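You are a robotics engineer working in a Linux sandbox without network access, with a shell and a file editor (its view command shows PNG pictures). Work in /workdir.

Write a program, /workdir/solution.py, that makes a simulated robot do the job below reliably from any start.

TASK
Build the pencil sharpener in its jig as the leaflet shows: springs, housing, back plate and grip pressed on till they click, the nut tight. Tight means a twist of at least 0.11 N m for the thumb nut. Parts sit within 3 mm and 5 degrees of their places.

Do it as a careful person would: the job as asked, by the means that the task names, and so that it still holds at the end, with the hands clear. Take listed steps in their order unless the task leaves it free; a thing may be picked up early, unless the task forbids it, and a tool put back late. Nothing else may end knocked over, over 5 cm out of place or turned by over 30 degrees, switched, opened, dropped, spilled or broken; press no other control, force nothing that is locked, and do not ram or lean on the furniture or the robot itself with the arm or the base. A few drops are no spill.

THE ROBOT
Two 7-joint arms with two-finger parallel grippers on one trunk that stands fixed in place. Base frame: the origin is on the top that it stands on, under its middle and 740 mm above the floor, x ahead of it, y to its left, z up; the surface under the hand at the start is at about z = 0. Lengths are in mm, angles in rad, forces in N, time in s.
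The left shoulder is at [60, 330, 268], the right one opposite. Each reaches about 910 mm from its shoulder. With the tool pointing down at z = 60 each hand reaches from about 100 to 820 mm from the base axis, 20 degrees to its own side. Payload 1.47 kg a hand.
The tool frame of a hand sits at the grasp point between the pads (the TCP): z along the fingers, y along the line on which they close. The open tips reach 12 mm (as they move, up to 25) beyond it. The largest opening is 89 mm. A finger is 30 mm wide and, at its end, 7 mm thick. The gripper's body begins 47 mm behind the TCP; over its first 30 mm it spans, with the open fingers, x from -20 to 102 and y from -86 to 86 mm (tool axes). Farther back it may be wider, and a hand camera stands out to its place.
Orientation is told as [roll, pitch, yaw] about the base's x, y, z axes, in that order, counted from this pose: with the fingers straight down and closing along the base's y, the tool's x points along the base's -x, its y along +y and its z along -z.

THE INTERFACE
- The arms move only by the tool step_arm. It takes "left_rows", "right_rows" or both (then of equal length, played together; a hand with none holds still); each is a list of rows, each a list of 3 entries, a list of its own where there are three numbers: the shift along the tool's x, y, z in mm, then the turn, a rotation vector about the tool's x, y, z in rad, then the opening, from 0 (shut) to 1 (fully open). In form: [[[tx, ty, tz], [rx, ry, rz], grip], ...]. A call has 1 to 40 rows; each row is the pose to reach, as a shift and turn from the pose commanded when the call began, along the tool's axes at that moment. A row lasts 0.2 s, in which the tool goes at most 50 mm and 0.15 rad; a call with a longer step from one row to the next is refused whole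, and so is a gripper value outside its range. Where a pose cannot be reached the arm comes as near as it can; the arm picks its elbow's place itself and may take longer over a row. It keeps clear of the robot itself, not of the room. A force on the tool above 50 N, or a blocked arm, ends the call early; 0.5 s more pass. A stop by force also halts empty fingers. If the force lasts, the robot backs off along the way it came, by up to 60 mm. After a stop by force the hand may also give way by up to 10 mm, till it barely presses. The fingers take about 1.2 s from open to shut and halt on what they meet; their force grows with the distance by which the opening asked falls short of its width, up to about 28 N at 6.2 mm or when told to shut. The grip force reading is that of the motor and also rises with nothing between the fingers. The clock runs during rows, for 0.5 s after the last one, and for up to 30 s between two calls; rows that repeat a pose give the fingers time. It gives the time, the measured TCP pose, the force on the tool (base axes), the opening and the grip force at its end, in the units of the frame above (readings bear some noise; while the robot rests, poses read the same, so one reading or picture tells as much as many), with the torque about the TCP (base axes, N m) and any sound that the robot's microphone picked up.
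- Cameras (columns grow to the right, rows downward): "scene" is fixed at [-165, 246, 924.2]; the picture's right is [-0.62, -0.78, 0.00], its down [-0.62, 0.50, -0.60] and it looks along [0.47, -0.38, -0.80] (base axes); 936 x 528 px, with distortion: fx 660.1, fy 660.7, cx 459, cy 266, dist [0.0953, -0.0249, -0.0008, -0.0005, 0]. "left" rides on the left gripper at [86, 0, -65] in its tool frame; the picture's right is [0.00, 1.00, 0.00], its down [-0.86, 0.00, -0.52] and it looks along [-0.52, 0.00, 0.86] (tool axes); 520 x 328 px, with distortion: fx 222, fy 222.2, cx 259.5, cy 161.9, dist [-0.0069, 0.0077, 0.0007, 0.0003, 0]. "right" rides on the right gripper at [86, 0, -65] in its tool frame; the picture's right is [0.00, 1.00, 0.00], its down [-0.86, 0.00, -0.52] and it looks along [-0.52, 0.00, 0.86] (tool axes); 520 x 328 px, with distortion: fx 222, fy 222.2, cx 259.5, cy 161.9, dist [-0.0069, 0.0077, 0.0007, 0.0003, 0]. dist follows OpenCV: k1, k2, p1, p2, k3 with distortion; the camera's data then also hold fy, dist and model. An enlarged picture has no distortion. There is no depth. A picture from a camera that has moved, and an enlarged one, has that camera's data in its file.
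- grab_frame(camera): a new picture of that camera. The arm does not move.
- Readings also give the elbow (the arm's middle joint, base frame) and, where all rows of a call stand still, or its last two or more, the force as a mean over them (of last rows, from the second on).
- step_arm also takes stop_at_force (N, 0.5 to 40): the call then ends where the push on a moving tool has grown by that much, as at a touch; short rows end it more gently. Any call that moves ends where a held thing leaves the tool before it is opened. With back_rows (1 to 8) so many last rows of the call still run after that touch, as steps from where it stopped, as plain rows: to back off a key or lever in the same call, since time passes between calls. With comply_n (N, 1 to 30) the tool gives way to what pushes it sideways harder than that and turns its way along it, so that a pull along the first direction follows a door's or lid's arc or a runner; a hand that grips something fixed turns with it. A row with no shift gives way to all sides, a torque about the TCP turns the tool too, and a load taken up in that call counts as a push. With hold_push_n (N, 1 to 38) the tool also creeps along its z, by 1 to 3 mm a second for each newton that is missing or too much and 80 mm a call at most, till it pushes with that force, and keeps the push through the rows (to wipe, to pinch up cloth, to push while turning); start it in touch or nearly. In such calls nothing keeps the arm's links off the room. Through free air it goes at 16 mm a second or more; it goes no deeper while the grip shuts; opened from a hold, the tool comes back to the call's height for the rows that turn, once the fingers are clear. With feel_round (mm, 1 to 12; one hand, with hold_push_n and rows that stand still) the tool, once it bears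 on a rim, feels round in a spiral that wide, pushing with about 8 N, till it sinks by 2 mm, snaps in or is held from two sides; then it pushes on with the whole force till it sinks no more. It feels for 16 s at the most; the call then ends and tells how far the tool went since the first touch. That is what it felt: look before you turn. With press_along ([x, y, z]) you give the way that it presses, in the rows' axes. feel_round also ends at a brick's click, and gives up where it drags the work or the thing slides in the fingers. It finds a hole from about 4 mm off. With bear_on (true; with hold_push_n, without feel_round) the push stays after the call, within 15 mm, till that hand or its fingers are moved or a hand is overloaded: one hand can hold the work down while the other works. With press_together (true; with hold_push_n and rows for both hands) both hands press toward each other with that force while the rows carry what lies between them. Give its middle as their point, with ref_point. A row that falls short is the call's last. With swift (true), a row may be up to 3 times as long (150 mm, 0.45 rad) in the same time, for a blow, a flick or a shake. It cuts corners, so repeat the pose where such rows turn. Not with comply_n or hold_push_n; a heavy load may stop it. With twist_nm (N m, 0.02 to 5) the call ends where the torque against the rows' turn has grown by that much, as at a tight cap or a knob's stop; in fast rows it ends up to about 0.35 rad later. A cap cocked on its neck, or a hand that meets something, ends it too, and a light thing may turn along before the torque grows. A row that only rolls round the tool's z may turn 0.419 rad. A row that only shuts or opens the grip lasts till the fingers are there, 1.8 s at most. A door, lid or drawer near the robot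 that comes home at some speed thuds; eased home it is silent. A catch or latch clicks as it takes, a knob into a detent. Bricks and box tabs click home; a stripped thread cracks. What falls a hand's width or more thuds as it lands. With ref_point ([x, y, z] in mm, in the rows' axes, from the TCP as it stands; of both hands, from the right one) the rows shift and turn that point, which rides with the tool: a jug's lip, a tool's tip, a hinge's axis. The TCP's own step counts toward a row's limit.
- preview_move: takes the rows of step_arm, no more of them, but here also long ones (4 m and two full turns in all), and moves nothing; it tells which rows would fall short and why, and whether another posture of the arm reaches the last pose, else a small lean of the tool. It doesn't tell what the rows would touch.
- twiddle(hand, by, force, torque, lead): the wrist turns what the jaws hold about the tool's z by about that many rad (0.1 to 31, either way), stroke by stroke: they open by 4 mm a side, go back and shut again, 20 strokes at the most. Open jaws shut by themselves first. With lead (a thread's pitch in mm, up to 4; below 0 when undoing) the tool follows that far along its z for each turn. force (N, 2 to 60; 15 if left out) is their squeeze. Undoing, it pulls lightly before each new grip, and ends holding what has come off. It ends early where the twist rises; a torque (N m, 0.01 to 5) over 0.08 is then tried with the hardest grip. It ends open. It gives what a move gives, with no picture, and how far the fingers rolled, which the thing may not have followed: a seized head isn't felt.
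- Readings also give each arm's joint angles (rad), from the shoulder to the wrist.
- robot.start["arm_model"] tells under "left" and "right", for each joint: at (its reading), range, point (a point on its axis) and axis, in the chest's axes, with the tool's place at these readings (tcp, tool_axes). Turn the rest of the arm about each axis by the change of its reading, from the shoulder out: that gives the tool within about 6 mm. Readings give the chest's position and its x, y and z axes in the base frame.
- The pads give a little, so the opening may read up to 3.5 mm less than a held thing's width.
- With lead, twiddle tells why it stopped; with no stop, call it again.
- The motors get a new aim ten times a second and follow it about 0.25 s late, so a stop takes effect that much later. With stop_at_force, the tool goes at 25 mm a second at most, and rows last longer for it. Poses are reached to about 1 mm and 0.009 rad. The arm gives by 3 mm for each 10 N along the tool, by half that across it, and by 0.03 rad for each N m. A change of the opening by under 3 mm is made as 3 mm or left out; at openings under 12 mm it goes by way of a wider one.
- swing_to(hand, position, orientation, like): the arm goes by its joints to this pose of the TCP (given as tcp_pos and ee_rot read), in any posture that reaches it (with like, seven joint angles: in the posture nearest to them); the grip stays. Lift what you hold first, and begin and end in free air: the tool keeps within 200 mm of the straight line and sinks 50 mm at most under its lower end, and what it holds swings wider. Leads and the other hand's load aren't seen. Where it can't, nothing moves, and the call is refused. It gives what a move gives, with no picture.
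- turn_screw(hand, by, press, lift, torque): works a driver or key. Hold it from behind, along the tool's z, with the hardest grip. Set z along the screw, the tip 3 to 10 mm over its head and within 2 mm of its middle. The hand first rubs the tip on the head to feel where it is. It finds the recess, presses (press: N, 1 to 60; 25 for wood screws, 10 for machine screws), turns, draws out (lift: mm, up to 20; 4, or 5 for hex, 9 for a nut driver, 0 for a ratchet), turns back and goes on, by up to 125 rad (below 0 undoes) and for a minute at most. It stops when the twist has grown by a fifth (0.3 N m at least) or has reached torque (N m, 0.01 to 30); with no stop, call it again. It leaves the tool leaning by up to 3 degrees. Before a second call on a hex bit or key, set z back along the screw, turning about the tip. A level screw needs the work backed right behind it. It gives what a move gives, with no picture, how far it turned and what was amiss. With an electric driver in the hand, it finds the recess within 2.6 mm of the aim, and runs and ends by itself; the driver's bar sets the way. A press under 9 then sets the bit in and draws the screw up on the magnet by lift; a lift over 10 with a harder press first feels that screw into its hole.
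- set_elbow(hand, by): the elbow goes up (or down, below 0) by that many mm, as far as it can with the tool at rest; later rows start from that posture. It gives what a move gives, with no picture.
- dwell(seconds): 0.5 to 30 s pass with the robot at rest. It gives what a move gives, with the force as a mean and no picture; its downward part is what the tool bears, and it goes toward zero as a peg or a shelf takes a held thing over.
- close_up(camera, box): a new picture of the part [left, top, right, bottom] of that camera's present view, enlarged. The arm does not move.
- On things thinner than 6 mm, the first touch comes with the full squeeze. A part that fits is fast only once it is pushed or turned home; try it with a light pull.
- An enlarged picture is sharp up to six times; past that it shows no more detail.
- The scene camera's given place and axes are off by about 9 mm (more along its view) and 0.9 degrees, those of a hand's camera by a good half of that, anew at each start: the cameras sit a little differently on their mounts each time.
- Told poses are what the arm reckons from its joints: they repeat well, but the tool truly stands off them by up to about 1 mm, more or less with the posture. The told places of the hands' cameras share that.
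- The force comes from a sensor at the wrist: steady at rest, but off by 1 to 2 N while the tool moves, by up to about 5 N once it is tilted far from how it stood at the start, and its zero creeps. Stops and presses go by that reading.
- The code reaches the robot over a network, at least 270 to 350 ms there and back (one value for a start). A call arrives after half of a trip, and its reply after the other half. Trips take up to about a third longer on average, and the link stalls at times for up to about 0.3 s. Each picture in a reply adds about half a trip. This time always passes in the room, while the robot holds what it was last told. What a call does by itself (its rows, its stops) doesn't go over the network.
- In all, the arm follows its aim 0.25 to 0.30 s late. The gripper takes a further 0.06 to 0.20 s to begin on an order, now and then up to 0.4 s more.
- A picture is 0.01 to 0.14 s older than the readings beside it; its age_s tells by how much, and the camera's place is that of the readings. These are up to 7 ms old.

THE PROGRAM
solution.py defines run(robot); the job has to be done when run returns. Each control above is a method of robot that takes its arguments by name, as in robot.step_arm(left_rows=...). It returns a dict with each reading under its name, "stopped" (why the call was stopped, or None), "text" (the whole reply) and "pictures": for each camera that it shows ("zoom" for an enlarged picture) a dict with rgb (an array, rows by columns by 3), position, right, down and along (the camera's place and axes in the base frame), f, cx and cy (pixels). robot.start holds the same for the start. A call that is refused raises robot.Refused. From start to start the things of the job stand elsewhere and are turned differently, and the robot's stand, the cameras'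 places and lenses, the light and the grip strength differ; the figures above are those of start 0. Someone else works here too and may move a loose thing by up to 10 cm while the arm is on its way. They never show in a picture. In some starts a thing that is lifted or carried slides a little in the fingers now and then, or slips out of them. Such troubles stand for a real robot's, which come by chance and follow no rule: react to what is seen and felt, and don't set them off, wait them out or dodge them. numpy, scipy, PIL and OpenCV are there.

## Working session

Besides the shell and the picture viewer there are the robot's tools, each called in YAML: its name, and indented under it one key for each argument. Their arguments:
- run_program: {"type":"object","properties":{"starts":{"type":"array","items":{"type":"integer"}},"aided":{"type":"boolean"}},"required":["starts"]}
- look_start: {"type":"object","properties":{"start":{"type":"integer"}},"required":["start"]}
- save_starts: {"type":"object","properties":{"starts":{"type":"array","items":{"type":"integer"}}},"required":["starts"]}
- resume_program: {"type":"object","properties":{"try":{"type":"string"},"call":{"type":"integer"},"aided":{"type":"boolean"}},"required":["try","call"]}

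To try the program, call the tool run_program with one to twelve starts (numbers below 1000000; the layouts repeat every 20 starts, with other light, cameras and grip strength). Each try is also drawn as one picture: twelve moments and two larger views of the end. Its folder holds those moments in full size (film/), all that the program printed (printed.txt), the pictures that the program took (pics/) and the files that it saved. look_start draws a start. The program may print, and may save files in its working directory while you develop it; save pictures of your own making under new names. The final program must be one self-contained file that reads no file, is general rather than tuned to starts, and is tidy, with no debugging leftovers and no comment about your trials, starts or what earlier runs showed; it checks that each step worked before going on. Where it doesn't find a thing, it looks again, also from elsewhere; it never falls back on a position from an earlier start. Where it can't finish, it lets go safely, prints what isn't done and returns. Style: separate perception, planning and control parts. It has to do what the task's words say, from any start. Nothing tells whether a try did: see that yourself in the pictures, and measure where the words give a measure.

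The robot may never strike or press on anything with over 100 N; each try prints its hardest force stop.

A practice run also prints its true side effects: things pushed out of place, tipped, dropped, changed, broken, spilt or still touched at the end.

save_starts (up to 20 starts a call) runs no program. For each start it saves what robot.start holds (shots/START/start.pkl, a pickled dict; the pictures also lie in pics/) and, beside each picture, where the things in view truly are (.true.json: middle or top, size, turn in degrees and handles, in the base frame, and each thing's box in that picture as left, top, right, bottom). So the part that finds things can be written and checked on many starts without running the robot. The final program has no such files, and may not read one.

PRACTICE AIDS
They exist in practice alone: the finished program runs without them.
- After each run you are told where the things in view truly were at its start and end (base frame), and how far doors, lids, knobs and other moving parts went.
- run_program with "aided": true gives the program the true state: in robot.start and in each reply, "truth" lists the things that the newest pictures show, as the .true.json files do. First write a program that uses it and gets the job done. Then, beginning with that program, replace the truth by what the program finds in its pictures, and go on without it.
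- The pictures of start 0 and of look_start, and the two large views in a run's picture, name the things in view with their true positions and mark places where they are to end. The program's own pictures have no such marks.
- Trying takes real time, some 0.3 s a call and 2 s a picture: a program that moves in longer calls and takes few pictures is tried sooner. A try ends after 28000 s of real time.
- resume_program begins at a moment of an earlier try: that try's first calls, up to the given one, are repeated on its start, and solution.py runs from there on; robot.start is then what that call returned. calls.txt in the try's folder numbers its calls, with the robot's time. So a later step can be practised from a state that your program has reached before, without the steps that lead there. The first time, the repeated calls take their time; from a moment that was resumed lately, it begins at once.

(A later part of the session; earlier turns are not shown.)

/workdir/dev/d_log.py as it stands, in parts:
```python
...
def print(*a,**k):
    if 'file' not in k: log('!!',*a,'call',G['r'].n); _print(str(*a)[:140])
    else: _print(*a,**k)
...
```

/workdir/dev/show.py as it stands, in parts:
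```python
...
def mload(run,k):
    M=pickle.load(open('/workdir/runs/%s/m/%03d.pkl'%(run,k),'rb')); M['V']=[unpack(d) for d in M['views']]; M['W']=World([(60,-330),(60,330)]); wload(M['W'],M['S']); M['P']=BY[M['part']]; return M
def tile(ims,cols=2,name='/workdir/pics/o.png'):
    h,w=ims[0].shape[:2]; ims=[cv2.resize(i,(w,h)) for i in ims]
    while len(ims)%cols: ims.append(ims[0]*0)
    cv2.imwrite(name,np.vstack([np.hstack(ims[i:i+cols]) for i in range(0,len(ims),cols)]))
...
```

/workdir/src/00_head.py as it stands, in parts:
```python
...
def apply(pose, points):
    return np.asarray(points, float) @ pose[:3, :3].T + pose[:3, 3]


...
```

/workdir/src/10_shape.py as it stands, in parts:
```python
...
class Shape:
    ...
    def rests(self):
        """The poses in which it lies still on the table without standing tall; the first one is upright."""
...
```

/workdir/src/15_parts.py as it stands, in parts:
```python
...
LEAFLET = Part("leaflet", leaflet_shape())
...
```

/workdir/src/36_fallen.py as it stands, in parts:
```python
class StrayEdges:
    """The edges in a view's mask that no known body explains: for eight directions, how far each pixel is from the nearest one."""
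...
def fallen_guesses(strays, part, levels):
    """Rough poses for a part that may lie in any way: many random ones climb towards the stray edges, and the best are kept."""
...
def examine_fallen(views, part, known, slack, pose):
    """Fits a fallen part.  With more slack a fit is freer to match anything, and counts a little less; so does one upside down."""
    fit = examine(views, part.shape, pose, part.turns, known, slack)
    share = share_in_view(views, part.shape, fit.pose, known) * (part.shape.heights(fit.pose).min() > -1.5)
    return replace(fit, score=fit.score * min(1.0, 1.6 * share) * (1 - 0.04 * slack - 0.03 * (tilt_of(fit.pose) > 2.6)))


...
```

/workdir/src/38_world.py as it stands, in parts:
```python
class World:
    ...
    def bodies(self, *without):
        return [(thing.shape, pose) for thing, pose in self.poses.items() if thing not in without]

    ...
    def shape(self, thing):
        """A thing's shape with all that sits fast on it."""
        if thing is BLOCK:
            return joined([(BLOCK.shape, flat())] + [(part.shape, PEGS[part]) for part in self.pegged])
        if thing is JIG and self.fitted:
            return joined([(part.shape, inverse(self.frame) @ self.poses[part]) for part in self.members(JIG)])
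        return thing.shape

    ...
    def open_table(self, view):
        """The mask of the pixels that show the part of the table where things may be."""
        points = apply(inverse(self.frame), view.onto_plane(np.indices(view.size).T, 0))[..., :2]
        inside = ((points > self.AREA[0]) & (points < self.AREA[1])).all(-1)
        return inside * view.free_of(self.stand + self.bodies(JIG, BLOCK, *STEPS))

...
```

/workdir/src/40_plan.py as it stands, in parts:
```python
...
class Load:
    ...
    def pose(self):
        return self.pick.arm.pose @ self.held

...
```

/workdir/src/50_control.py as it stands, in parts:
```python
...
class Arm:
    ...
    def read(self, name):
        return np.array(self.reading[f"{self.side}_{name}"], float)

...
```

View /workdir/pics/o.png

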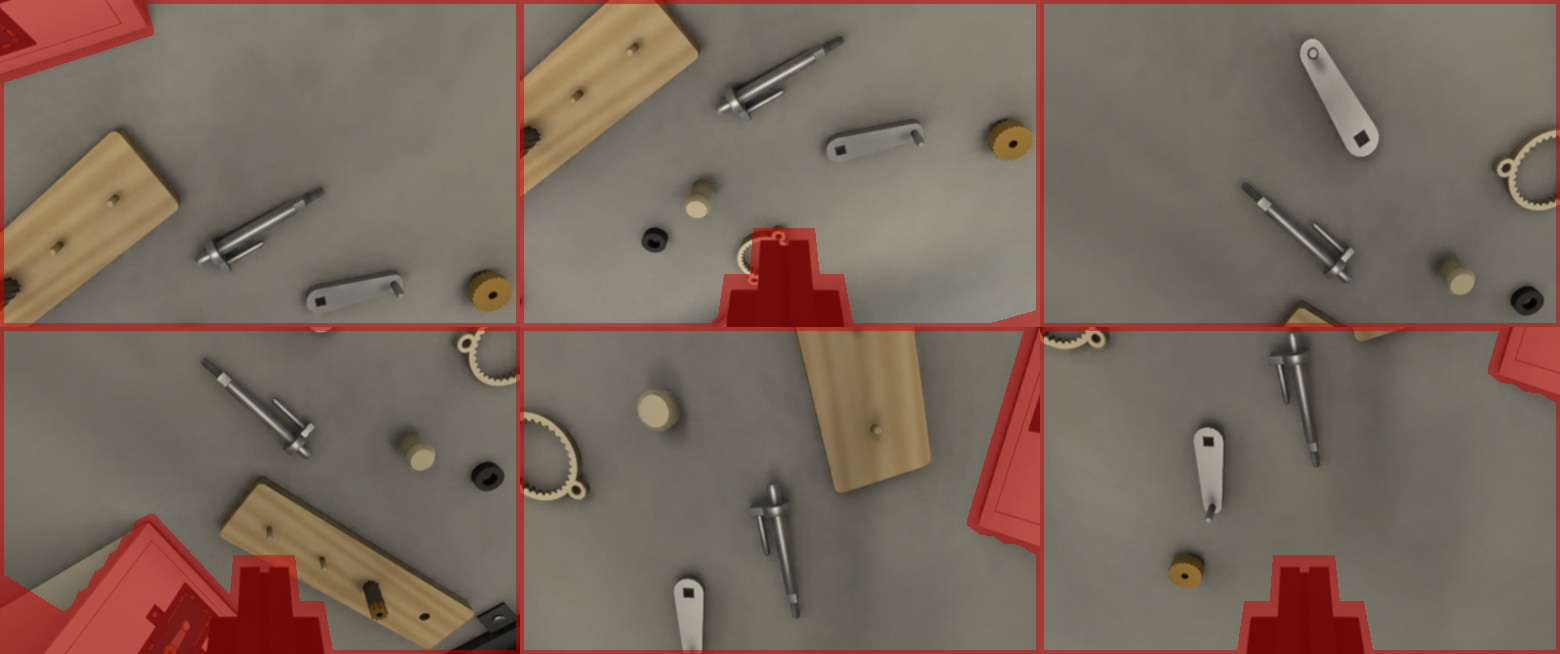

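```bash
cd /workdir; cat > /tmp/a.py <<'E'
exec(open('/workdir/dev/show.py').read().split("if __name__")[0])
import time
M=mload('058_start170',153); W=M['W']; P=M['P']; V=M['V']
known=W.bodies(LEAFLET)
print([ (t.name, p[:3,3].round().tolist()) for t,p in W.poses.items() if t not in W.fitted])
strays=[StrayEdges(v,W.open_table(v),known) for v in V]
print([len(s.pixels) for s in strays])
print([ (np.round(t['centre']).tolist(), t['name']) for t in M['truth'] if t['name'] in('spindle',)])
for g in fallen_guesses(strays,P,[0]):
    f=examine_fallen(V,P,known,0.3,g)
    print(apply(g,P.shape.middle).round(), g[:3,2].round(2), g[:3,0].round(2), '->', round(f.score,2), apply(f.pose,P.shape.middle).round())
g=W.last_seen[P]; f=examine_fallen(V,P,known,0.3,g);print(apply(g,P.shape.middle).round(), g[:3,2].round(2), g[:3,0].round(2),'->', round(f.score,2), apply(f.pose,P.shape.middle).round(1), f.pose[:3,0].round(2))
print(P.shape.rests[:,2,:].round(2))
ims=[]
for s in strays:
    im=s.view.rgb[...,::-1].copy(); im[s.pixels[:,1],s.pixels[:,0]]=(0,255,0); ims.append(im)
tile(ims,3)
E
python /tmp/a.py | cut -c1-400; cat src/35_search.py
```

```text
[('jig', [297.0, -120.0, 1.0]), ('leaflet', [529.0, -234.0, 0.0]), ('roller', [320.0, -281.0, 12.0]), ('pegged block', [323.0, -295.0, 0.0]), ('back plate', [343.0, 108.0, 0.0]), ('crank', [231.0, -447.0, 0.0]), ('thumb nut', [195.0, -545.0, 0.0]), ('grip', [238.0, -350.0, 0.0]), ('housing', [375.0, 273.0, 0.0]), ('ring gear', [167.0, -366.0, 0.0]), ('collar', [214.0, -299.0, 0.0])]
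[5294, 5452, 4660, 6218, 4908, 4080]
[([286.0, -432.0, 5.0], 'spindle')]
[ 155. -352.    5.] [-0.06  0.99 -0.08] [ 0.97  0.04 -0.25] -> 0.06 [ 157. -353.    5.]
[ 143. -379.    5.] [ 0.99 -0.14 -0.08] [ 0.12  0.96 -0.25] -> 0.05 [ 142. -376.    5.]
[ 132. -374.    9.] [-0.99  0.08 -0.1 ] [ 0.1  -0.01 -1.  ] -> 0.1 [ 132. -369.    9.]
[ 166. -376.   42.] [0. 0. 1.] [-0.94 -0.33  0.  ] -> 0.12 [ 168. -375.   42.]
[ 154. -372.    9.] [-0.71 -0.71 -0.07] [-0.49  0.41  0.77] -> 0.08 [ 153. -369.    9.]
[ 143. -343.    9.] [-0.99  0.13 -0.1 ] [ 0.1  -0.01 -1.  ] -> 0.12 [ 144. -342.    9.]
[ 151. -332.    9.] [-0.63  0.77 -0.08] [0.18 0.25 0.95] -> 0.1 [ 153. -332.   10.]
[ 135. -362.    5.] [-0.87  0.48 -0.08] [-0.45 -0.86 -0.25] -> 0.09 [ 137. -360.    5.]
[ 158. -363.    5.] [ 0.65 -0.76 -0.08] [ 0.72  0.65 -0.25] -> 0.04 [ 154. -363.    5.]
[ 144. -359.   10.] [-0.94 -0.33 -0.08] [-0.04 -0.12  0.99] -> 0.08 [ 142. -357.   10.]
[ 287. -432.    5.] [ 0.08 -0.99 -0.08] [-0.97 -0.06 -0.25] -> 0.42 [ 287.9 -431.6    4.3] [-0.97 -0.02 -0.25]
[[ 0.    0.    1.    0.4 ]
 [ 0.99  0.1  -0.08  9.53]
 [ 0.99 -0.1  -0.08  9.53]
 [ 0.98  0.19 -0.08  9.59]
 [ 0.98  0.19 -0.08  9.61]
 [ 0.98 -0.19 -0.08  9.59]
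 [ 0.98 -0.19 -0.08  9.61]
 [ 0.95  0.29 -0.08  9.53]
 [ 0.95 -0.29 -0.08  9.53]
 [ 0.95  0.3  -0.08  9.53]
 [ 0.95 -0.3  -0.08  9.53]
 [ 0.88  0.47 -0.07  9.45]
 [ 0.88 -0.47 -0.07  9.45]
 [ 0.77  0.63 -0.07  9.42]
 [ 0.77 -0.63 -0.07  9.42]
 [-0.25  0.97 -0.08  9.57]
 [-0.25 -0.97 -0.08  9.57]
 [-1.   -0.   -0.1  16.51]]
# Bounds on brightness, red over green and yellow over blue, as logarithms of the ratios to the table.
TINTS = {"teal": ((-3, -3, -3), (0.2, -0.1, 0.0)), "red": ((-3, 0.25, 0.0), (0.3, 3, 3)),
         "brass": ((-1, 0.04, 0.3), (1, 0.4, 1.2)), "wood": ((-0.5, 0.05, 0.15), (0.5, 0.25, 0.5)),
         "cream": ((-0.1, -0.02, 0.06), (1, 0.15, 0.3)), "black": ((-3, -0.2, -0.2), (-0.25, 0.2, 0.2))}


class EdgeMap:
    """The edges in some views as they would lie on a level plane, at 1 mm a pixel; directions are kept as doubled angles."""

    def __init__(self, views, low, high, z, known=()):
        self.low = np.floor(low)
        size = (np.ceil(high) - self.low).astype(int)
        self.edges, seen = np.zeros((*size[::-1], 2), np.float32), np.zeros(size[::-1], np.float32)
        for view in views:
            outline = view.onto_plane(view.size * [(0, 0), (1, 0), (1, 1), (0, 1)], z)[:, :2] - self.low
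            first, last = outline.min(0).clip(0, size).astype(int), outline.max(0).clip(0, size).astype(int)
            if (last - first > 8).all():
                edges, weight = self._flattened(view, view.free_of(known), self.low + first, last - first, z)
                window = np.s_[first[1]:last[1], first[0]:last[0]]
                self.edges[window] += edges * weight[..., None]
                seen[window] += weight
        self.edges /= np.maximum(seen, 0.05)[..., None]

    @staticmethod
    def _flattened(view, mask, corner, size, z):
        x, y = np.meshgrid(corner[0] + np.arange(size[0]), corner[1] + np.arange(size[1]))
        points = np.dstack([x, y, np.full(x.shape, z)])
        pixels = view.project(points).astype(np.float32)
        height = view.pose[2, 3] - z
        weight = (height / np.linalg.norm(points - view.pose[:3, 3], axis=2)) ** 2
        weight *= (weight > 0.2) * cv2.remap(mask, pixels[..., 0], pixels[..., 1], cv2.INTER_NEAREST)
        picture = cv2.GaussianBlur(view.channels, (0, 0), max(0.5, 0.4 * view.focal / height))
        picture = cv2.remap(picture, pixels[..., 0], pixels[..., 1], cv2.INTER_LINEAR, borderMode=cv2.BORDER_REPLICATE)
        picture = cv2.GaussianBlur(picture, (0, 0), 0.7)
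        gx, gy = (cv2.Scharr(picture, -1, dx, 1 - dx, scale=1 / 32) for dx in (1, 0))
        doubled = np.dstack([(gx * gx - gy * gy).sum(2), (2 * gx * gy).sum(2)])
        floor = (0.025 * (picture[..., :1] + 25.0)) ** 2
        return doubled / (np.linalg.norm(doubled, axis=2, keepdims=True) + floor), weight.astype(np.float32)

    def matches(self, points, tangents, weights, period, count):
        """The best places and yaws, as (score, x, y, yaw), for a flat figure that repeats after that period."""
        middle = (points.min(0) + points.max(0)) / 2
        radius = np.linalg.norm(points - middle, axis=1).max()
        cell = int(np.clip(round(radius / 16), 1, 4))
        rows, columns = np.array(self.edges.shape[:2]) // cell
        edges = self.edges[:rows * cell, :columns * cell].reshape(rows, cell, columns, cell, 2).mean((1, 3))
        half = int(radius / cell) + 2
        edges = cv2.copyMakeBorder(edges, half, half, half, half, cv2.BORDER_CONSTANT)
        direction, found = 2 * np.arctan2(tangents[:, 0], -tangents[:, 1]), []
        for yaw in np.arange(0, period, 2 * cell / radius) if period else [0.0]:
            turn = flat(yaw=yaw)[:2, :2]
            column, row = np.round((points - middle) @ turn.T / cell).astype(int).T + half
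            figure = np.zeros((2 * half + 1, 2 * half + 1, 2), np.float32)
            np.add.at(figure, (row, column), np.c_[np.cos(direction + 2 * yaw), np.sin(direction + 2 * yaw)] * weights[:, None])
            scores = cv2.matchTemplate(edges, figure, cv2.TM_CCORR) / weights.sum()
            for _ in range(count if not period else 3):
                _, score, _, place = cv2.minMaxLoc(scores)
                cv2.circle(scores, place, max(6, half // 2), -1.0, -1)
                centre = self.low + (np.array(place) + 0.5) * cell - 0.5
                found.append((score, centre, yaw, centre - turn @ middle))
        best = []
        for score, centre, yaw, origin in sorted(found, key=lambda match: -match[0]):
            if all(np.linalg.norm(centre - c) > radius / 2 or abs(wrap(yaw - a, period or 1)) > 0.6 for _, c, a, _ in best):
                best.append((score, centre, yaw, origin))
                if len(best) == count:
                    break
        return [(score, *origin, yaw) for score, _, yaw, origin in best]


def main_face(shape):
    """The height at which the shape has the most level edges, and those edges."""
    points, tangents, _, radius, weights = shape.edges
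    heights = np.where(np.abs(tangents[:, 2]) < 0.01, points[:, 2] + radius, np.inf)
    levels = np.unique(heights[np.isfinite(heights)].round())[::-1]
    z = max(levels, key=lambda level: weights[np.abs(heights - level) < 1.6].sum())
    near = np.abs(heights - z) < 1.6
    return float(np.mean(heights[near])), points[near, :2], tangents[near, :2], weights[near]


def best_views(views, shape, pose, count):
    """The views that show most of a thing, and largest."""
    points = apply(pose, shape.edges[0][::7])

    def worth(view):
        pixels = view.project(points)
        column, row = pixels[view.contains(pixels)].astype(int).T
        return (view.clear[row, column].sum() / len(points)) ** 2 * view.focal / np.linalg.norm(pose[:3, 3] - view.pose[:3, 3])

    worths = np.array([worth(view) for view in views])
    return [views[i] for i in np.argsort(-worths)[:count] if worths[i] > 0.05]


def share_in_view(views, shape, pose, others):
    points = apply(pose, shape.edges[0][::5] + (0, 0, 0.5))
    seen = [(view.sample(view.clear, points) > 0.5) & ~hidden(points, view.pose[:3, 3], others)
            for view in best_views(views, shape, pose, 3)]
    return float(np.any(seen, 0).mean()) if seen else 0.0


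def colour_match(views, shape, pose, others):
    """The share of its upper side that shows the right tint beside the grey table, for the worst of a shape's colours.

    On a thing that lies on its side, a mere coat of paint doesn't count.
    """
    matches, bodies, lying = {}, [(shape, pose), *others], 0.7 < tilt_of(pose) < 2.4
    rings = [at_height(circle(*pose[:2, 3], shape.radius + gap), 1.0) for gap in (8, 40, 80)]
    for view in views:
        table = next((tints for tints in (view.tints(ring, bodies) for ring in rings) if len(tints) > 3), None)
        for prism in shape.prisms:
            if prism.colour in TINTS and table is not None and prism.high - prism.low > lying:
                points = apply(pose, prism.upper_side(pose[2, :3], shape.spacing)) + (0, 0, 0.5)
                tints = view.tints(points, bodies) - np.median(table, 0)
                low, high = TINTS[prism.colour]
                matches.setdefault(prism.colour, []).extend(((tints > low) & (tints < high)).all(1))
    return min([float(np.mean(found)) for found in matches.values() if len(found) > 5], default=1.0)


def examine(views, shape, pose, turns, others, slack=0.0):
    """Fits a thing that may be at about this pose, with slack also higher or aslant; the score is for edges and colours."""
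    views, slant = best_views(views, shape, pose, 3), 1e-4 + 0.05 * slack
    spread = (4, 4, 0.05 + slack, slant, slant, 1e-4 if turns == ROUND and tilt_of(pose) < 0.1 else 0.06)
    fit = refine(views, shape, pose, spread, others, (2.5, 1.5, 0.8, 0.6)[slack > 0:], flat(*apply(pose, shape.middle)), 0.6)
    return replace(fit, score=fit.score * min(1.0, 0.3 + 1.4 * colour_match(views, shape, fit.pose, others)))


def search(views, shape, turns, low, high, others):
    """The best fit for a thing that stands in full view on the table, within a rectangle and apart from the others."""
    face, points, tangents, weights = main_face(shape)
    edges = EdgeMap(views, low, high, TABLE_HEIGHT + face, others)
    matches = edges.matches(points, tangents, weights, 0.0 if turns == ROUND else 2 * np.pi / turns, 6)
    fits = [examine(views, shape, flat(x, y, TABLE_HEIGHT, yaw), turns, others)
            for score, x, y, yaw in matches if score > 0.6 * matches[0][0]]
    best = best_of(fit for fit in fits if share_in_view(views, shape, fit.pose, others) > 0.8)
    if turns == 1 and best.score > 0.2:
        best = best_of([best, *(examine(views, shape, pose, turns, others) for pose in look_alikes(shape, best.pose, turns))])
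    return best


def look_alikes(shape, pose, turns):
    """The other poses in which a thing shows much the same outline: turned by quarters, and a round or fallen one end for end."""
    body = shape.prisms[0]
    middle, quarters = flat(*(body.corner_min + body.corner_max) / 2), range(1 if turns == ROUND else 4)
    ends = {shape.height} if turns == ROUND else {shape.height, body.low + body.high} if tilt_of(pose) > 0.6 else ()
    flips = [flat()] + [flat(z=end) @ leaning(np.pi) for end in ends]
    return [pose @ middle @ flip @ flat(yaw=quarter * np.pi / 2) @ inverse(middle) for flip in flips for quarter in quarters][1:]


def find_heading(views, shape, pose, spread, others):
    """The best fit for a thing that stands at this pose, but may be turned any way."""
    guesses = likeliest(views, shape, [pose @ flat(yaw=yaw) for yaw in np.arange(0, 2 * np.pi, 0.1)], others, 4)
    return best_of(refine(views, shape, guess, spread, others) for guess in guesses)


def rough_shifts(views, pose):
    """The shifts of the jig (x, y) and of the camera on its mount (x, y, z) that explain where each view shows the jig's plate."""
    face, points, tangents, weights = main_face(JIG.shape)
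    place, turn = pose[:2, 3], pose[:2, :2].T
    rows, misses = [np.eye(5) / 5], [np.zeros(5)]
    for view in views:
        edges = EdgeMap([view], place - 150, place + 150, pose[2, 3] + face)
        seen = np.array(edges.matches(points @ turn, tangents @ turn, weights, 0.0, 1)[0][1:3])
        sight = pose[:3, 3] - view.pose[:3, 3]
        if np.linalg.norm(seen - place) < 60:
            rows.append(np.c_[turn.T, np.c_[-np.eye(2), sight[:2] / sight[2]] @ view.pose[:3, :3]])
            misses.append(seen - place)
    return np.linalg.lstsq(np.vstack(rows), np.concatenate(misses), rcond=None)[0]


def calibrate(views, shape, pose, others, mount):
    """Fits the camera's mount, together with the pose of the jig, which it has seen with the hand at several headings."""
    spread = np.array([10, 10, 0.05, 0.002, 0.002, 0.1, 7, 7, 7, 0.01, 0.01, 0.01])
    offset = np.zeros(12)
    offset[[0, 1, 6, 7, 8]] = rough_shifts(views, pose)
    for width in (4, 3, 2, 1.2, 0.7, 0.4, 0.25, 0.2, 0.2, None):
        frame = pose @ from_vector(offset[:6])
        for view in views:
            view.pose = view.hand @ mount @ from_vector(offset[6:])
        if width:
            traces = traces_of(views, shape, frame, others, width)
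            jacobians = [np.c_[sensitivities(t, frame), -sensitivities(t, t.view.pose)] for t in traces]
            offset += settle(traces, jacobians, width, spread, offset)
    return rate(views, shape, frame, others), mount @ from_vector(offset[6:])


def find_leaflet(view, jig):
    """The leaflet is the bright board beyond the jig."""
    light = cv2.morphologyEx(view.channels[..., 0], cv2.MORPH_CLOSE, np.ones((9, 9)))
    picture = cv2.merge([np.log(cv2.GaussianBlur(light, (0, 0), 1.5) + 10), view.clear])
    points, _, outward = (column[::3] for column in LEAFLET.shape.edges[:3])
    places = at_height(grid((120, -300), (460, 300), 8), 0)
    best = Fit(jig, 0.0)
    for yaw in np.arange(-0.7, 0.71, 0.03):
        inner, outer = (view.sample(picture, apply(jig, places[:, None] + apply(flat(yaw=yaw), points + reach * outward)))
                        for reach in (-8, 8))
        seen = inner[..., 1] * outer[..., 1]
        scores = ((inner[..., 0] - outer[..., 0]).clip(-0.2, 0.2) * seen).sum(1) / (0.2 * seen.sum(1) + 4)
        best = best_of([best, Fit(jig @ flat(*places[scores.argmax()], yaw), float(scores.max()))])
    return replace(best, pose=refine([view], LEAFLET.shape, best.pose, (5, 5, 0.1, 1e-4, 1e-4, 0.02), widths=(4, 2.5)).pose)
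```

View /workdir/pics/o.png

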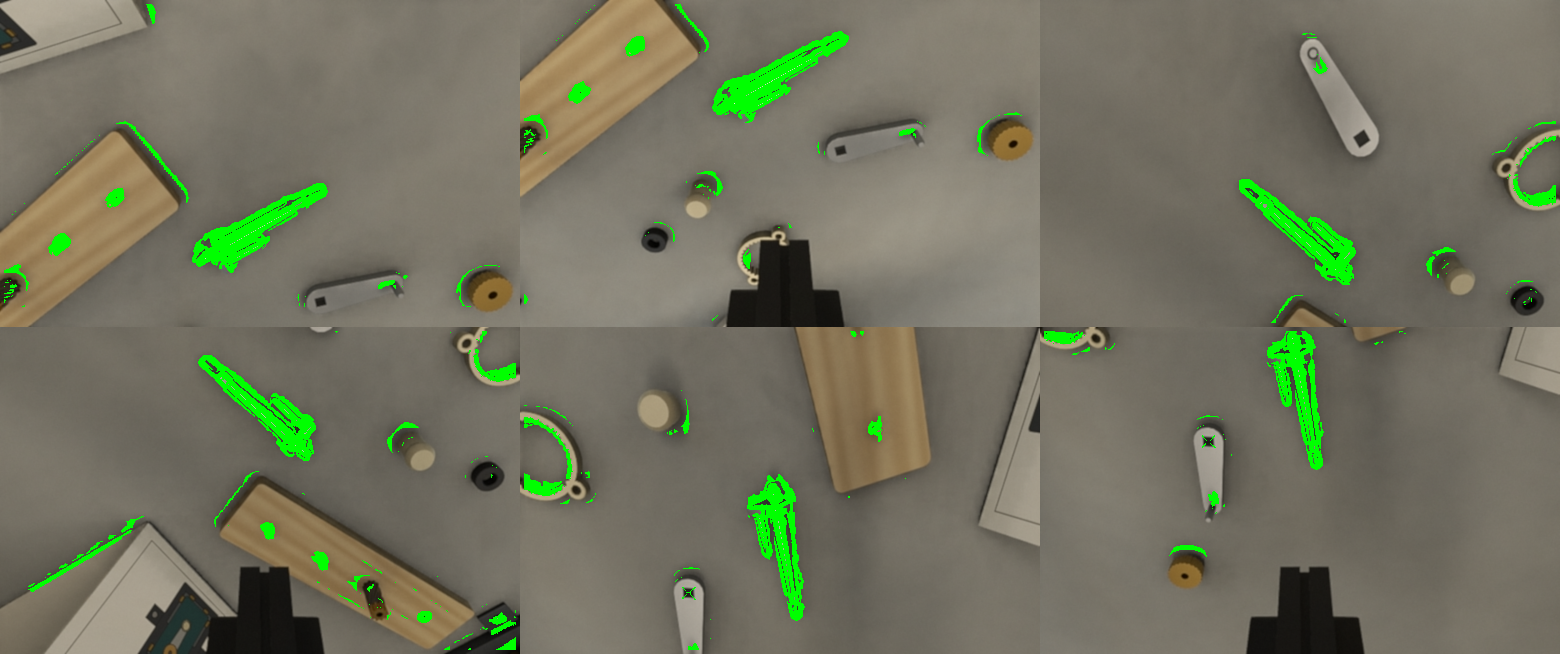

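```bash
cd /workdir; grep -n "def on_table" -A14 src/10_shape.py; grep -n "def rests" -A24 src/10_shape.py; grep -h "seek_fallen" runs/05[0-8]*/log.txt | wc -l; ls dev; grep -n "def tr\b" -A14 dev/d_log.py; cat dev/show.py | head -40
```

```text
129:    def on_table(self, pose):
130-        """The pose in which it comes to rest when it is let go just over the table."""
131-        pose = upright(pose) if tilt_of(pose) < 0.3 else pose
132-        return shifted(pose, dz=TABLE_HEIGHT - self.heights(pose).min())
133-
134-    @cached_property
135-    def rests(self):
136-        """The poses in which it lies still on the table without standing tall; the first one is upright."""
137-        columns = np.vstack([at_height(p.face(self.spacing)[:, :2], (p.low + p.high) / 2) for p in self.prisms])
138-        centre = np.average(columns, 0, np.concatenate([[p.high - p.low] * len(p.face(self.spacing)) for p in self.prisms]))
139-        planes = np.unique(ConvexHull(self.corners).equations.round(4), axis=0)
140-        ups, heights = -planes[:, :3], -planes @ (*centre, 1)
141-        steady = ((heights * ups.T).T @ ups.T - heights).max(1) < 0.05
142-        ups = [(0, 0, 1), *ups[steady & (ups[:, 2] < 0.8) & (heights < centre[2] + 17)]]
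143-        return np.array([self.on_table(leaning(np.arccos(z)) @ flat(yaw=-np.arctan2(y, x))) for x, y, z in ups])
135:    def rests(self):
136-        """The poses in which it lies still on the table without standing tall; the first one is upright."""
137-        columns = np.vstack([at_height(p.face(self.spacing)[:, :2], (p.low + p.high) / 2) for p in self.prisms])
138-        centre = np.average(columns, 0, np.concatenate([[p.high - p.low] * len(p.face(self.spacing)) for p in self.prisms]))
139-        planes = np.unique(ConvexHull(self.corners).equations.round(4), axis=0)
140-        ups, heights = -planes[:, :3], -planes @ (*centre, 1)
141-        steady = ((heights * ups.T).T @ ups.T - heights).max(1) < 0.05
142-        ups = [(0, 0, 1), *ups[steady & (ups[:, 2] < 0.8) & (heights < centre[2] + 17)]]
143-        return np.array([self.on_table(leaning(np.arccos(z)) @ flat(yaw=-np.arctan2(y, x))) for x, y, z in ups])
144-
145-    @cached_property
146-    def bounds(self):
147-        (x0, y0, low), (x1, y1, high) = self.corners.min(0), self.corners.max(0)
148-        return Prism([rectangle(x0, x1, y0, y1)], low, high)
149-
150-    def count(self, length, least=2):
151-        return max(least, int(round(length / self.spacing)))
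152-
153-    def add(self, points, tangents, outward, radius=0.0, weight=1.0):
154-        n = len(points)
155-        self.rows.append(np.c_[points, np.broadcast_to(tangents, (n, 3)), np.broadcast_to(outward, (n, 3)),
156-                               np.full(n, radius), np.full(n, weight)])
157-        self._edges = None
158-
159-    def line(self, a, b, outward, radius=0.0, weight=1.0):
294
X8r.npy
ba.py
build.sh
cfg.py
cfg2.py
crop.py
d_cal.py
d_common.py
d_log.py
d_mech.py
d_run.py
d_survey.py
e1.py
e2.py
e3.py
e4.py
fake.py
j.py
lay.py
maps.py
models_par.py
mont.py
off.py
ortho.py
prof.py
rep.py
sec.sh
show.py
t1.py
t10.py
t11.py
t12.py
t13.py
t14.py
t15.py
t16.py
t17.py
t18.py
t19.py
t2.py
t20.py
t21.py
t22.py
t23.py
t24.py
t25.py
t26.py
t27.py
t28.py
t29.py
t3.py
t30.py
t31.py
t32.py
t33.py
t34.py
t35.py
t36.py
t37.py
t4.py
t5.py
t6.py
t7.py
t8.py
t9.py
why.py
x0.py
x1.py
x_null.py
x_short.py
"""show.py run k1 k2 ... : overlays of logged measurements"""
exec(open('/workdir/dev/off.py').read())
ALL=[JIG,BLOCK,LEAFLET]+STEPS; BY={p.name:p for p in ALL}
def wload(W,S):
    W.poses={BY[n]:v for n,v in S['poses'].items()}; W.last_seen={BY[n]:v for n,v in S['last_seen'].items()}; W.pegged=[BY[n] for n in S['pegged']]; W.fitted=[BY[n] for n in S['fitted']]; W.table=S['table']
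def unpack(d): return View(dict(rgb=cv2.imdecode(d['png'],1),f=d['f'],cx=d['cx'],cy=d['cy']),d['hand'],d['mount'],d['opening'])
def mload(run,k):
    M=pickle.load(open('/workdir/runs/%s/m/%03d.pkl'%(run,k),'rb')); M['V']=[unpack(d) for d in M['views']]; M['W']=World([(60,-330),(60,330)]); wload(M['W'],M['S']); M['P']=BY[M['part']]; return M
def tile(ims,cols=2,name='/workdir/pics/o.png'):
    h,w=ims[0].shape[:2]; ims=[cv2.resize(i,(w,h)) for i in ims]
    while len(ims)%cols: ims.append(ims[0]*0)
    cv2.imwrite(name,np.vstack([np.hstack(ims[i:i+cols]) for i in range(0,len(ims),cols)]))
if __name__=='__main__':
    ims=[]
    for k in sys.argv[2:]:
        M=mload(sys.argv[1],int(k)); W=M['W']; P=M['P']
        for v in M['V'][-1:]: ims.append(overlay(v,[(W.shape(P),M['pose'])],W.around(M['pose'],*W.members(P))))
    tile(ims)
```

```bash
cd /workdir; grep -H "seek_fallen" runs/05[0-8]*/log.txt | grep "views 6" | awk '{print $4}' | sort | uniq -c; grep -H "seek_fallen.*spindle" runs/05[0-8]*/log.txt | cut -c6-170 | head -50; grep -n "seek_fallen" -B2 -A10 dev/d_log.py | cut -c1-220 | head -50
```

```text
      2 back
     17 bush
     24 chuck
     12 collar
      1 crank
     54 drawer
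      4 front
     33 housing
      5 ring
     11 roller
    125 spindle
      5 spring
      1 thumb
054_start149/log.txt:   seek_fallen 086 spindle 0.44 at [ 409.06 -210.16    9.29] tilt 1.65 views 6 truth[-1.1  0.1 -0.2] yaw -177.0 tilt 95
054_start149/log.txt:   seek_fallen 087 spindle 0.52 at [ 407.02 -210.1     9.55] tilt 1.65 views 6 truth[-2.6  0.2 -4.5] yaw -177.0 tilt 95
054_start149/log.txt:   seek_fallen 088 spindle 0.52 at [ 407.19 -210.22    8.96] tilt 1.65 views 6 truth[-0.4  0.1  0.3] yaw -177.0 tilt 95
054_start149/log.txt:   seek_fallen 089 spindle 0.51 at [ 407.1  -210.12    9.42] tilt 1.65 views 6 truth[-0.4  0.  -0.1] yaw -177.0 tilt 95
054_start149/log.txt:   seek_fallen 090 spindle 0.52 at [ 407.11 -210.2     9.33] tilt 1.65 views 6 truth[-0.3  0.1 -0.2] yaw -177.0 tilt 95
054_start149/log.txt:   seek_fallen 091 spindle 0.45 at [ 411.47 -210.65    9.42] tilt 1.67 views 6 truth[-2.3  0.4  0.4] yaw -177.0 tilt 95
054_start149/log.txt:   seek_fallen 092 spindle 0.51 at [ 406.62 -210.14    9.25] tilt 1.65 views 6 truth[ 0.1  0.1 -0.7] yaw -177.0 tilt 95
054_start149/log.txt:   seek_fallen 093 spindle 0.52 at [ 407.12 -210.13    9.2 ] tilt 1.65 views 6 truth[-0.4  0.   0.1] yaw -177.0 tilt 95
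054_start149/log.txt:   seek_fallen 094 spindle 0.52 at [ 407.04 -209.95    9.55] tilt 1.65 views 6 truth[-2.6  0.1 -4.6] yaw -177.0 tilt 95
054_start153/log.txt:   seek_fallen 069 spindle 0.39 at [ 366.03 -231.59    8.5 ] tilt 1.64 views 6 truth[-1.9  0.6  0.6] yaw 162.0 tilt 95
054_start153/log.txt:   seek_fallen 070 spindle 0.56 at [ 365.55 -231.96    8.5 ] tilt 1.63 views 6 truth[-7.4  2.5 -4.2] yaw 162.0 tilt 95
054_start153/log.txt:   seek_fallen 071 spindle 0.40 at [ 365.4  -231.38    9.07] tilt 1.65 views 6 truth[-5.4  1.3 -4.3] yaw 162.0 tilt 95
054_start153/log.txt:   seek_fallen 077 spindle 0.40 at [ 378.8  -116.37    8.74] tilt 1.65 views 6 truth[-1.6 -0.5 -1. ] yaw 27.0 tilt 95
054_start157/log.txt:   seek_fallen 069 spindle 0.41 at [ 301.82 -190.73    4.95] tilt 1.31 views 6 truth[ 0.7 -0.1  0.1] yaw 27.0 tilt 75
054_start157/log.txt:   seek_fallen 070 spindle 0.41 at [ 302.25 -190.21    5.27] tilt 1.32 views 6 truth[ 0.6 -0.2  0.2] yaw 27.0 tilt 75
054_start157/log.txt:   seek_fallen 071 spindle 0.34 at [ 303.48 -190.8     6.01] tilt 1.42 views 6 truth[1.  1.1 3.5] yaw 27.0 tilt 75
054_start157/log.txt:   seek_fallen 072 spindle 0.36 at [ 303.13 -196.25    9.38] tilt 1.64 views 6 truth[0.3 2.4 9.7] yaw 27.0 tilt 75
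054_start157/log.txt:   seek_fallen 073 spindle 0.42 at [ 306.58 -191.01    8.63] tilt 1.63 views 6 truth[-0.5  2.   9.6] yaw 27.0 tilt 75
054_start157/log.txt:   seek_fallen 074 spindle 0.35 at [ 305.59 -207.46    9.21] tilt 1.64 views 6 truth[-11.    3.8   9.6] yaw 27.0 tilt 75
054_start157/log.txt:   seek_fallen 075 spindle 0.30 at [252.53 -64.79   9.54] tilt 1.65 views 6 truth[ -26.7 -106.3   10. ] yaw 27.0 tilt 75
054_start157/log.txt:   seek_fallen 076 spindle 0.27 at [ 302.84 -189.91    7.93] tilt 1.61 views 6 truth[ 3.7  2.  10. ] yaw 27.0 tilt 75
054_start157/log.txt:   seek_fallen 077 spindle 0.45 at [ 308.63 -194.88    9.1 ] tilt 1.64 views 6 truth[-5.5  0.7  9.7] yaw 27.0 tilt 75
054_start157/log.txt:   seek_fallen 078 spindle 0.29 at [ 259.22 -180.45    0.48] tilt 0.05 views 6 truth[ 10.7   9.5 -23.6] yaw 27.0 tilt 75
054_start157/log.txt:   seek_fallen 079 spindle 0.43 at [ 304.29 -194.86    8.13] tilt 1.62 views 6 truth[-5.8 -5.2  9.5] yaw 27.0 tilt 75
054_start157/log.txt:   seek_fallen 080 spindle 0.34 at [ 227.66 -156.9    27.32] tilt 1.67 views 6 truth[ 0.9  0.8 -7.6] yaw 27.0 tilt 75
054_start157/log.txt:   seek_fallen 081 spindle 0.42 at [ 304.14 -188.72    9.58] tilt 1.65 views 6 truth[ 1.8 -0.5  9.7] yaw 27.0 tilt 75
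054_start157/log.txt:   seek_fallen 082 spindle 0.41 at [ 307.2  -191.39    9.02] tilt 1.64 views 6 truth[-1.1  2.4  9.6] yaw 27.0 tilt 75
054_start157/log.txt:   seek_fallen 083 spindle 0.46 at [ 294.11 -189.3    16.87] tilt 1.68 views 6 truth[ 7.8 -6.6  3.2] yaw 27.0 tilt 75
054_start157/log.txt:   seek_fallen 084 spindle 0.30 at [253.06 -64.93   9.48] tilt 1.65 views 6 truth[ -26.9 -101.4   10.8] yaw 27.0 tilt 75
054_start157/log.txt:   seek_fallen 085 spindle 0.29 at [ 302.65 -190.59    8.85] tilt 1.63 views 6 truth[ 1.7 -1.8 10. ] yaw 27.0 tilt 75
054_start157/log.txt:   seek_fallen 086 spindle 0.46 at [ 309.14 -196.06    9.07] tilt 1.64 views 6 truth[-6.3  1.4  9.7] yaw 27.0 tilt 75
054_start157/log.txt:   seek_fallen 087 spindle 0.20 at [ 324.7  -366.71    9.48] tilt 1.65 views 6 truth[-59.1 153.6   9.6] yaw 27.0 tilt 75
054_start157/log.txt:   seek_fallen 088 spindle 0.34 at [ 258.98 -182.97    0.31] tilt 0.02 views 6 truth[ 11.3  13.3 -23.4] yaw 27.0 tilt 75
054_start157/log.txt:   seek_fallen 089 spindle 0.34 at [ 303.25 -190.59    6.24] tilt 1.42 views 6 truth[1.2 0.8 3. ] yaw 27.0 tilt 75
054_start157/log.txt:   seek_fallen 090 spindle 0.44 at [ 226.85 -155.75    8.75] tilt 1.64 views 6 truth[2.1 0.6 9.6] yaw 27.0 tilt 75
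054_start157/log.txt:   seek_fallen 091 spindle 0.43 at [ 309.03 -187.      9.22] tilt 1.64 views 6 truth[-1.5  1.4  9.6] yaw 27.0 tilt 75
054_start157/log.txt:   seek_fallen 092 spindle 0.43 at [ 296.75 -185.01   16.74] tilt 1.67 views 6 truth[ 7.3 -6.4  9.9] yaw 27.0 tilt 75
054_start157/log.txt:   seek_fallen 093 spindle 0.33 at [336.35 -73.17   9.6 ] tilt 1.65 views 6 truth[ -26.8 -105.    10. ] yaw 27.0 tilt 75
054_start157/log.txt:   seek_fallen 094 spindle 0.31 at [ 270.83 -143.34   72.02] tilt 2.52 views 6 truth[-12.2  -7.3 -17.4] yaw 27.0 tilt 75
054_start157/log.txt:   seek_fallen 095 spindle 0.48 at [ 310.06 -194.14    9.17] tilt 1.64 views 6 truth[-6.   1.3  9.5] yaw 27.0 tilt 75
054_start157/log.txt:   seek_fallen 096 spindle 0.18 at [ 325.96 -366.58    9.  ] tilt 1.63 views 6 truth[-61.7 153.6   9.7] yaw 27.0 tilt 75
054_start157/log.txt:   seek_fallen 097 spindle 0.34 at [ 259.3  -182.15    0.21] tilt 0.01 views 6 truth[ 11.3  13.4 -23.2] yaw 27.0 tilt 75
054_start157/log.txt:   seek_fallen 098 spindle 0.34 at [ 303.37 -190.51    5.75] tilt 1.42 views 6 truth[1.1 0.8 3.6] yaw 27.0 tilt 75
054_start157/log.txt:   seek_fallen 099 spindle 0.47 at [ 306.83 -190.7     9.24] tilt 1.64 views 6 truth[-0.9  1.4  9.7] yaw 27.0 tilt 75
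054_start157/log.txt:   seek_fallen 100 spindle 0.42 at [ 306.07 -190.71    8.52] tilt 1.63 views 6 truth[0.  1.7 9.6] yaw 27.0 tilt 75
054_start157/log.txt:   seek_fallen 101 spindle 0.42 at [ 298.07 -185.55   16.56] tilt 1.67 views 6 truth[ 6.  -5.8  9.9] yaw 27.0 tilt 75
054_start157/log.txt:   seek_fallen 102 spindle 0.29 at [257.9  -65.68   8.99] tilt 1.64 views 6 truth[ -32.  -105.9   10.1] yaw 27.0 tilt 75
054_start157/log.txt:   seek_fallen 103 spindle 0.28 at [ 302.83 -190.4     9.44] tilt 1.64 views 6 truth[ 1.7 -1.7 10. ] yaw 27.0 tilt 75
054_start157/log.txt:   seek_fallen 104 spindle 0.50 at [ 309.3  -195.36    8.92] tilt 1.64 views 6 truth[-5.9  1.5  9.6] yaw 27.0 tilt 75
054_start157/log.txt:   seek_fallen 105 spindle 0.33 at [ 258.89 -179.15    0.37] tilt 0.06 views 6 truth[  4.3  11.1 -23.1] yaw 27.0 tilt 75
73-after(Job,'survey',lambda s,r,*a:f"missing {[p.name for p in a[0] if p not in s.world.poses]} t{G['r'].t}")
74-def _sf(s,r,p,V,place=None):
75:    G['k']=G.get('k',0)+1; pickle.dump(dict(name='seek_fallen',part=p.name,S=wstate(s),views=[vpack(v) for v in V],pose=r.pose,place=place,truth=G['r'].truth),open('m/%03d.pkl'%G['k'],'wb'))
76-    return f"{G['k']:03d} {p.name} {r.score:.2f} at {r.pose[:3,3]} tilt {tilt_of(r.pose):.2f} views {len(V)} {tru(p,r.pose)}"
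77:after(World,'seek_fallen',_sf)
78-after(World,'seek',lambda s,r,p,V:f"{p.name} {r.score:.2f} {r.pose[:2,3]}")
79-after(Job,'set_down',lambda s,r:f"{polar(s.arm.base,s.arm.aim)}")
80-_follow=Arm.follow
81-def follow(s,poses,*a,**k):
82-    a0=s.aim; r=_follow(s,poses,*a,**k)
83-    if r=='the arm fell short': log('   SHORT',polar(s.base,a0),'->',polar(s.base,poses[-1]),'at',polar(s.base,s.pose),'J',s.read('joint angles'),s.reading['text'][:400].replace('\n',' '))
84-    return r
85-Arm.follow=follow
86-after(Arm,'press',lambda s,r:f"{r} z{s.pose[2,3]:.1f}")
87-after(Arm,'roll',lambda s,r,a:f"{a:.2f} z{s.pose[2,3]:.1f} w{s.opening}")
```

```bash
cd /workdir; cat src/20_view.py | sed -n 1,140p; sed -n 1,200p src/30_fit.py
```

```text
# =============================================================================
# Perception
# =============================================================================

class View:
    """An undistorted picture by a hand's camera (x right, y down, z along the view), and how the hand stood."""

    def __init__(self, picture, hand, mount, opening):
        self.rgb = picture["rgb"]
        self.focal = picture["f"]
        self.centre = np.array([picture["cx"], picture["cy"]])
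        self.size = np.array(self.rgb.shape[1::-1])
        self.hand, self.opening, self.fingers = hand, opening, (fingers_shape(opening), hand)
        self.pose = hand @ mount
        self._slopes = {}

    @cached_property
    def channels(self):
        """Brightness and two colour differences."""
        r, g, b = cv2.split(self.rgb.astype(np.float32))
        return cv2.merge([(r + g + b) / 3, r - g, (r + g) / 2 - b])

    def free_of(self, bodies=()):
        """One in the picture; zero at its border and where the fingers or these bodies are."""
        mask = np.zeros(self.size[::-1], np.float32)
        mask[1:-1, 1:-1] = 1
        for shape, pose in (self.fingers, *bodies):
            for prism in shape.prisms:
                pixels = self.project(apply(pose, prism.corners)).clip(-9999, 9999).astype(np.int32)
                cv2.fillConvexPoly(mask, cv2.convexHull(pixels), 0)
        return cv2.erode(mask, np.ones((7, 7)))

    @cached_property
    def clear(self):
        return self.free_of()

    def sample(self, picture, points):
        """A picture's values where these points show; zero outside it."""
        if not len(points):
            return np.zeros((0, *picture.shape[2:]))
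        pixels = self.project(points).astype(np.float32)
        rows = pixels.reshape(len(pixels), -1, 2)
        values = cv2.remap(picture, rows[..., 0], rows[..., 1], cv2.INTER_LINEAR)
        return values.reshape(*pixels.shape[:-1], *picture.shape[2:])

    def tints(self, points, bodies):
        """Brightness, red over green and yellow over blue, as logarithms, at those of the points that can be seen."""
        points = points[(self.sample(self.clear, points) > 0.99) & ~hidden(points, self.pose[:3, 3], bodies)]
        r, g, b = np.log(self.sample(self.rgb, points) + 6.0).T
        return np.c_[(r + g + b) / 3, r - g, (r + g) / 2 - b]

    def project(self, points):
        local = (points - self.pose[:3, 3]) @ self.pose[:3, :3]
        return self.centre + self.focal * local[..., :2] / np.maximum(local[..., 2:], 1.0)

    def rays(self, pixels):
        pixels = (np.asarray(pixels, float) - self.centre) / self.focal
        return np.concatenate([pixels, np.ones_like(pixels[..., :1])], -1) @ self.pose[:3, :3].T

    def onto_plane(self, pixels, z):
        rays = self.rays(pixels)
        return self.pose[:3, 3] + rays * (z - self.pose[2, 3]) / np.minimum(rays[..., 2:], -1e-3)

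    def contains(self, pixels, margin=3):
        return ((pixels > margin) & (pixels < self.size - 1 - margin)).all(-1)

    def slopes(self, blur):
        """The channels' gradients by column and by row, and the brightness."""
        if blur not in self._slopes:
            picture = cv2.GaussianBlur(self.channels, (0, 0), blur)
            self._slopes[blur] = [cv2.Scharr(picture, -1, dx, 1 - dx, scale=blur / 32) for dx in (1, 0)]
            self._slopes[blur].append(picture[..., 0] + 25.0)
        return self._slopes[blur]

    def edge_strength(self, pixels, normals, offsets, blur):
        """At places along each normal: the slope across the edge, and its contrast if it runs the expected way."""
        tangents = normals[:, ::-1] * [-1, 1]
        across = along = level = 0.0
        for slide in (-1.5 * blur, 0.0, 1.5 * blur):
            at = ((pixels + slide * tangents)[:, None] + offsets[:, None] * normals[:, None]).astype(np.float32)
            gx, gy, light = (cv2.remap(g, at[..., 0], at[..., 1], cv2.INTER_LINEAR, borderMode=cv2.BORDER_REPLICATE)
                             for g in self.slopes(blur))
            across = across + gx * normals[:, None, :1] + gy * normals[:, None, 1:]
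            along = along + gx * tangents[:, None, :1] + gy * tangents[:, None, 1:]
            level = level + light
        size = np.linalg.norm(across, axis=2)
        return size, np.maximum(0.0, size - 0.8 * np.linalg.norm(along, axis=2)) / level


def hidden(points, eye, bodies, own=False):
    """Which points the bodies, as (shape, pose), hide from the eye; the points may be their own."""
    result = np.zeros(len(points), bool)
    for shape, pose in bodies:
        back = inverse(pose)
        local, local_eye = apply(back, points), apply(back, eye)
        behind = np.flatnonzero(~result & shape.bounds.blocks(local, local_eye))
        for prism in shape.prisms:
            if len(behind) and not (own and prism.clear):
                hit = prism.blocks(local[behind], local_eye)
                result[behind[hit]], behind = True, behind[~hit]
    return result


def contour(shape, pose, eye):
    """The shape's edge points as seen from the eye: places, tangents, outward directions and which of them exist."""
    points, tangents, outward, radius, _ = shape.edges
    standing = (radius > 0) & (np.abs(tangents[:, 2]) > 0.99)
    points, tangents, outward = apply(pose, points), tangents @ pose[:3, :3].T, outward @ pose[:3, :3].T
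    sight = unit(points - eye)
    side = unit(np.cross(tangents, sight))
    facing = (side * outward).sum(1)
    side[facing < -1e-6] *= -1
    on_corner = np.abs(outward).sum(1) > 1e-6
    exists = ~(standing & on_corner & (np.abs(facing) < 0.7))
    outward = np.where(standing[:, None], side, outward)
    on_silhouette = standing | ((outward * sight).sum(1) > -0.35)
    side = np.where(on_silhouette[:, None], side, unit(outward + 0.5 * pose[:3, 2]))
    return points + radius[:, None] * side, tangents, outward, exists


class EdgeTrace:
    """The visible edge points of a shape in one view, with the picture's edges along their normals."""

    def __init__(self, view, shape, pose, others, reach, blur=1.0):
        eye = view.pose[:3, 3]
        points, tangents, outward, exists = contour(shape, pose, eye)
        pixels = view.project(points)
        index = np.flatnonzero(exists & view.contains(pixels))
        index = index[~hidden(points[index] + 0.25 * outward[index], eye, [(shape, pose)], own=True)]
        free = points[index] + 0.25 * outward[index] + 0.8 * unit(eye - points[index])
        index = index[~hidden(free, eye, [view.fingers, *others])]
        self.view, self.index = view, index
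        self.points, self.pixels = points[index], pixels[index]
        run = view.project(self.points + 0.01 * tangents[index]) - self.pixels
        self.normals = unit(run)[:, ::-1] * [1, -1]
        self.scale = view.focal / np.linalg.norm(pose[:3, 3] - eye)
        self.weights = shape.edges[4][index] * np.minimum(1.0, np.linalg.norm(run, axis=1) / 0.01 / self.scale + 0.1)
        steps = int(np.ceil(max(4.0, reach * self.scale) / (0.6 * blur)))
        self.offsets = np.arange(-steps, steps + 1) * 0.6 * blur
        if len(index):
@dataclass
class Fit:
    """A pose found in pictures, and the share of its edges that the pictures bear out."""
    pose: np.ndarray
    score: float


def best_of(fits):
    return max(fits, key=lambda fit: fit.score, default=Fit(flat(), 0.0))


def sensitivities(trace, pivot):
    """How far each edge point moves across its edge, in pixels, for small shifts and turns about the pivot."""
    arms = trace.points - pivot[:3, 3]
    moves = [np.broadcast_to(axis, arms.shape) for axis in pivot[:3, :3].T]
    moves += [np.cross(axis, arms) for axis in pivot[:3, :3].T]
    return np.stack([trace.displacement(trace.points + 1e-4 * move) / 1e-4 for move in moves], 1)


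def traces_of(views, shape, pose, others, width):
    traces = []
    for view in views:
        scale = view.focal / np.linalg.norm(pose[:3, 3] - view.pose[:3, 3])
        trace = EdgeTrace(view, shape, pose, others, 2.5 * width, 1.0 if width * scale < 5 else 2.0)
        if len(trace.index):
            traces.append(trace)
    return traces


def settle(traces, jacobians, width, spread, offset):
    """The step in the unknowns that lays the edge points on the pictures' edges, given their prior spread."""
    step = np.zeros(len(spread))
    for _ in range(8):
        matrix, pull = np.diag(spread ** -2.0), -(offset + step) / spread ** 2
        for trace, jacobian in zip(traces, jacobians):
            pixels = max(0.8, width * trace.scale)
            miss, sure, _ = trace.match(jacobian @ step, pixels)
            weight = sure * trace.weights / (3 * pixels ** 2)
            matrix += jacobian.T @ (jacobian * weight[:, None])
            pull += jacobian.T @ (weight * miss)
        step += np.linalg.solve(matrix, pull)
    return step


def rate(views, shape, pose, others=(), width=0.25):
    traces = traces_of(views, shape, pose, others, width)
    if not traces:
        return Fit(pose, 0.0)
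    found = np.concatenate([t.match(np.zeros(len(t.index)), max(1.0, width * t.scale))[2] for t in traces])
    weights = np.concatenate([t.weights for t in traces])
    return Fit(pose, float(found @ weights / (weights.sum() + 3)))


def likeliest(views, shape, poses, others, count):
    """The poses, of many rough ones, that the views bear out best."""
    return sorted(poses, key=lambda pose: -rate(views, shape, pose, others, 1.5).score)[:count]


def refine(views, shape, pose, spread, others=(), widths=(1.5, 0.8, 0.4, 0.2, 0.2), pivot=None, width=0.25):
    """Fits a shape's pose; spread is the uncertainty of the given pose along and about the pivot's axes."""
    pivot = pose if pivot is None else pivot
    spread, rest = np.array(spread, float), inverse(pivot) @ pose
    offset = np.zeros(6)
    for stage in widths:
        frame = pivot @ from_vector(offset)
        traces = traces_of(views, shape, frame @ rest, others, stage)
        step = settle(traces, [sensitivities(trace, frame) for trace in traces], stage, spread, offset)
        offset = to_vector(from_vector(offset) @ from_vector(step))
    return rate(views, shape, pivot @ from_vector(offset) @ rest, others, width)
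```

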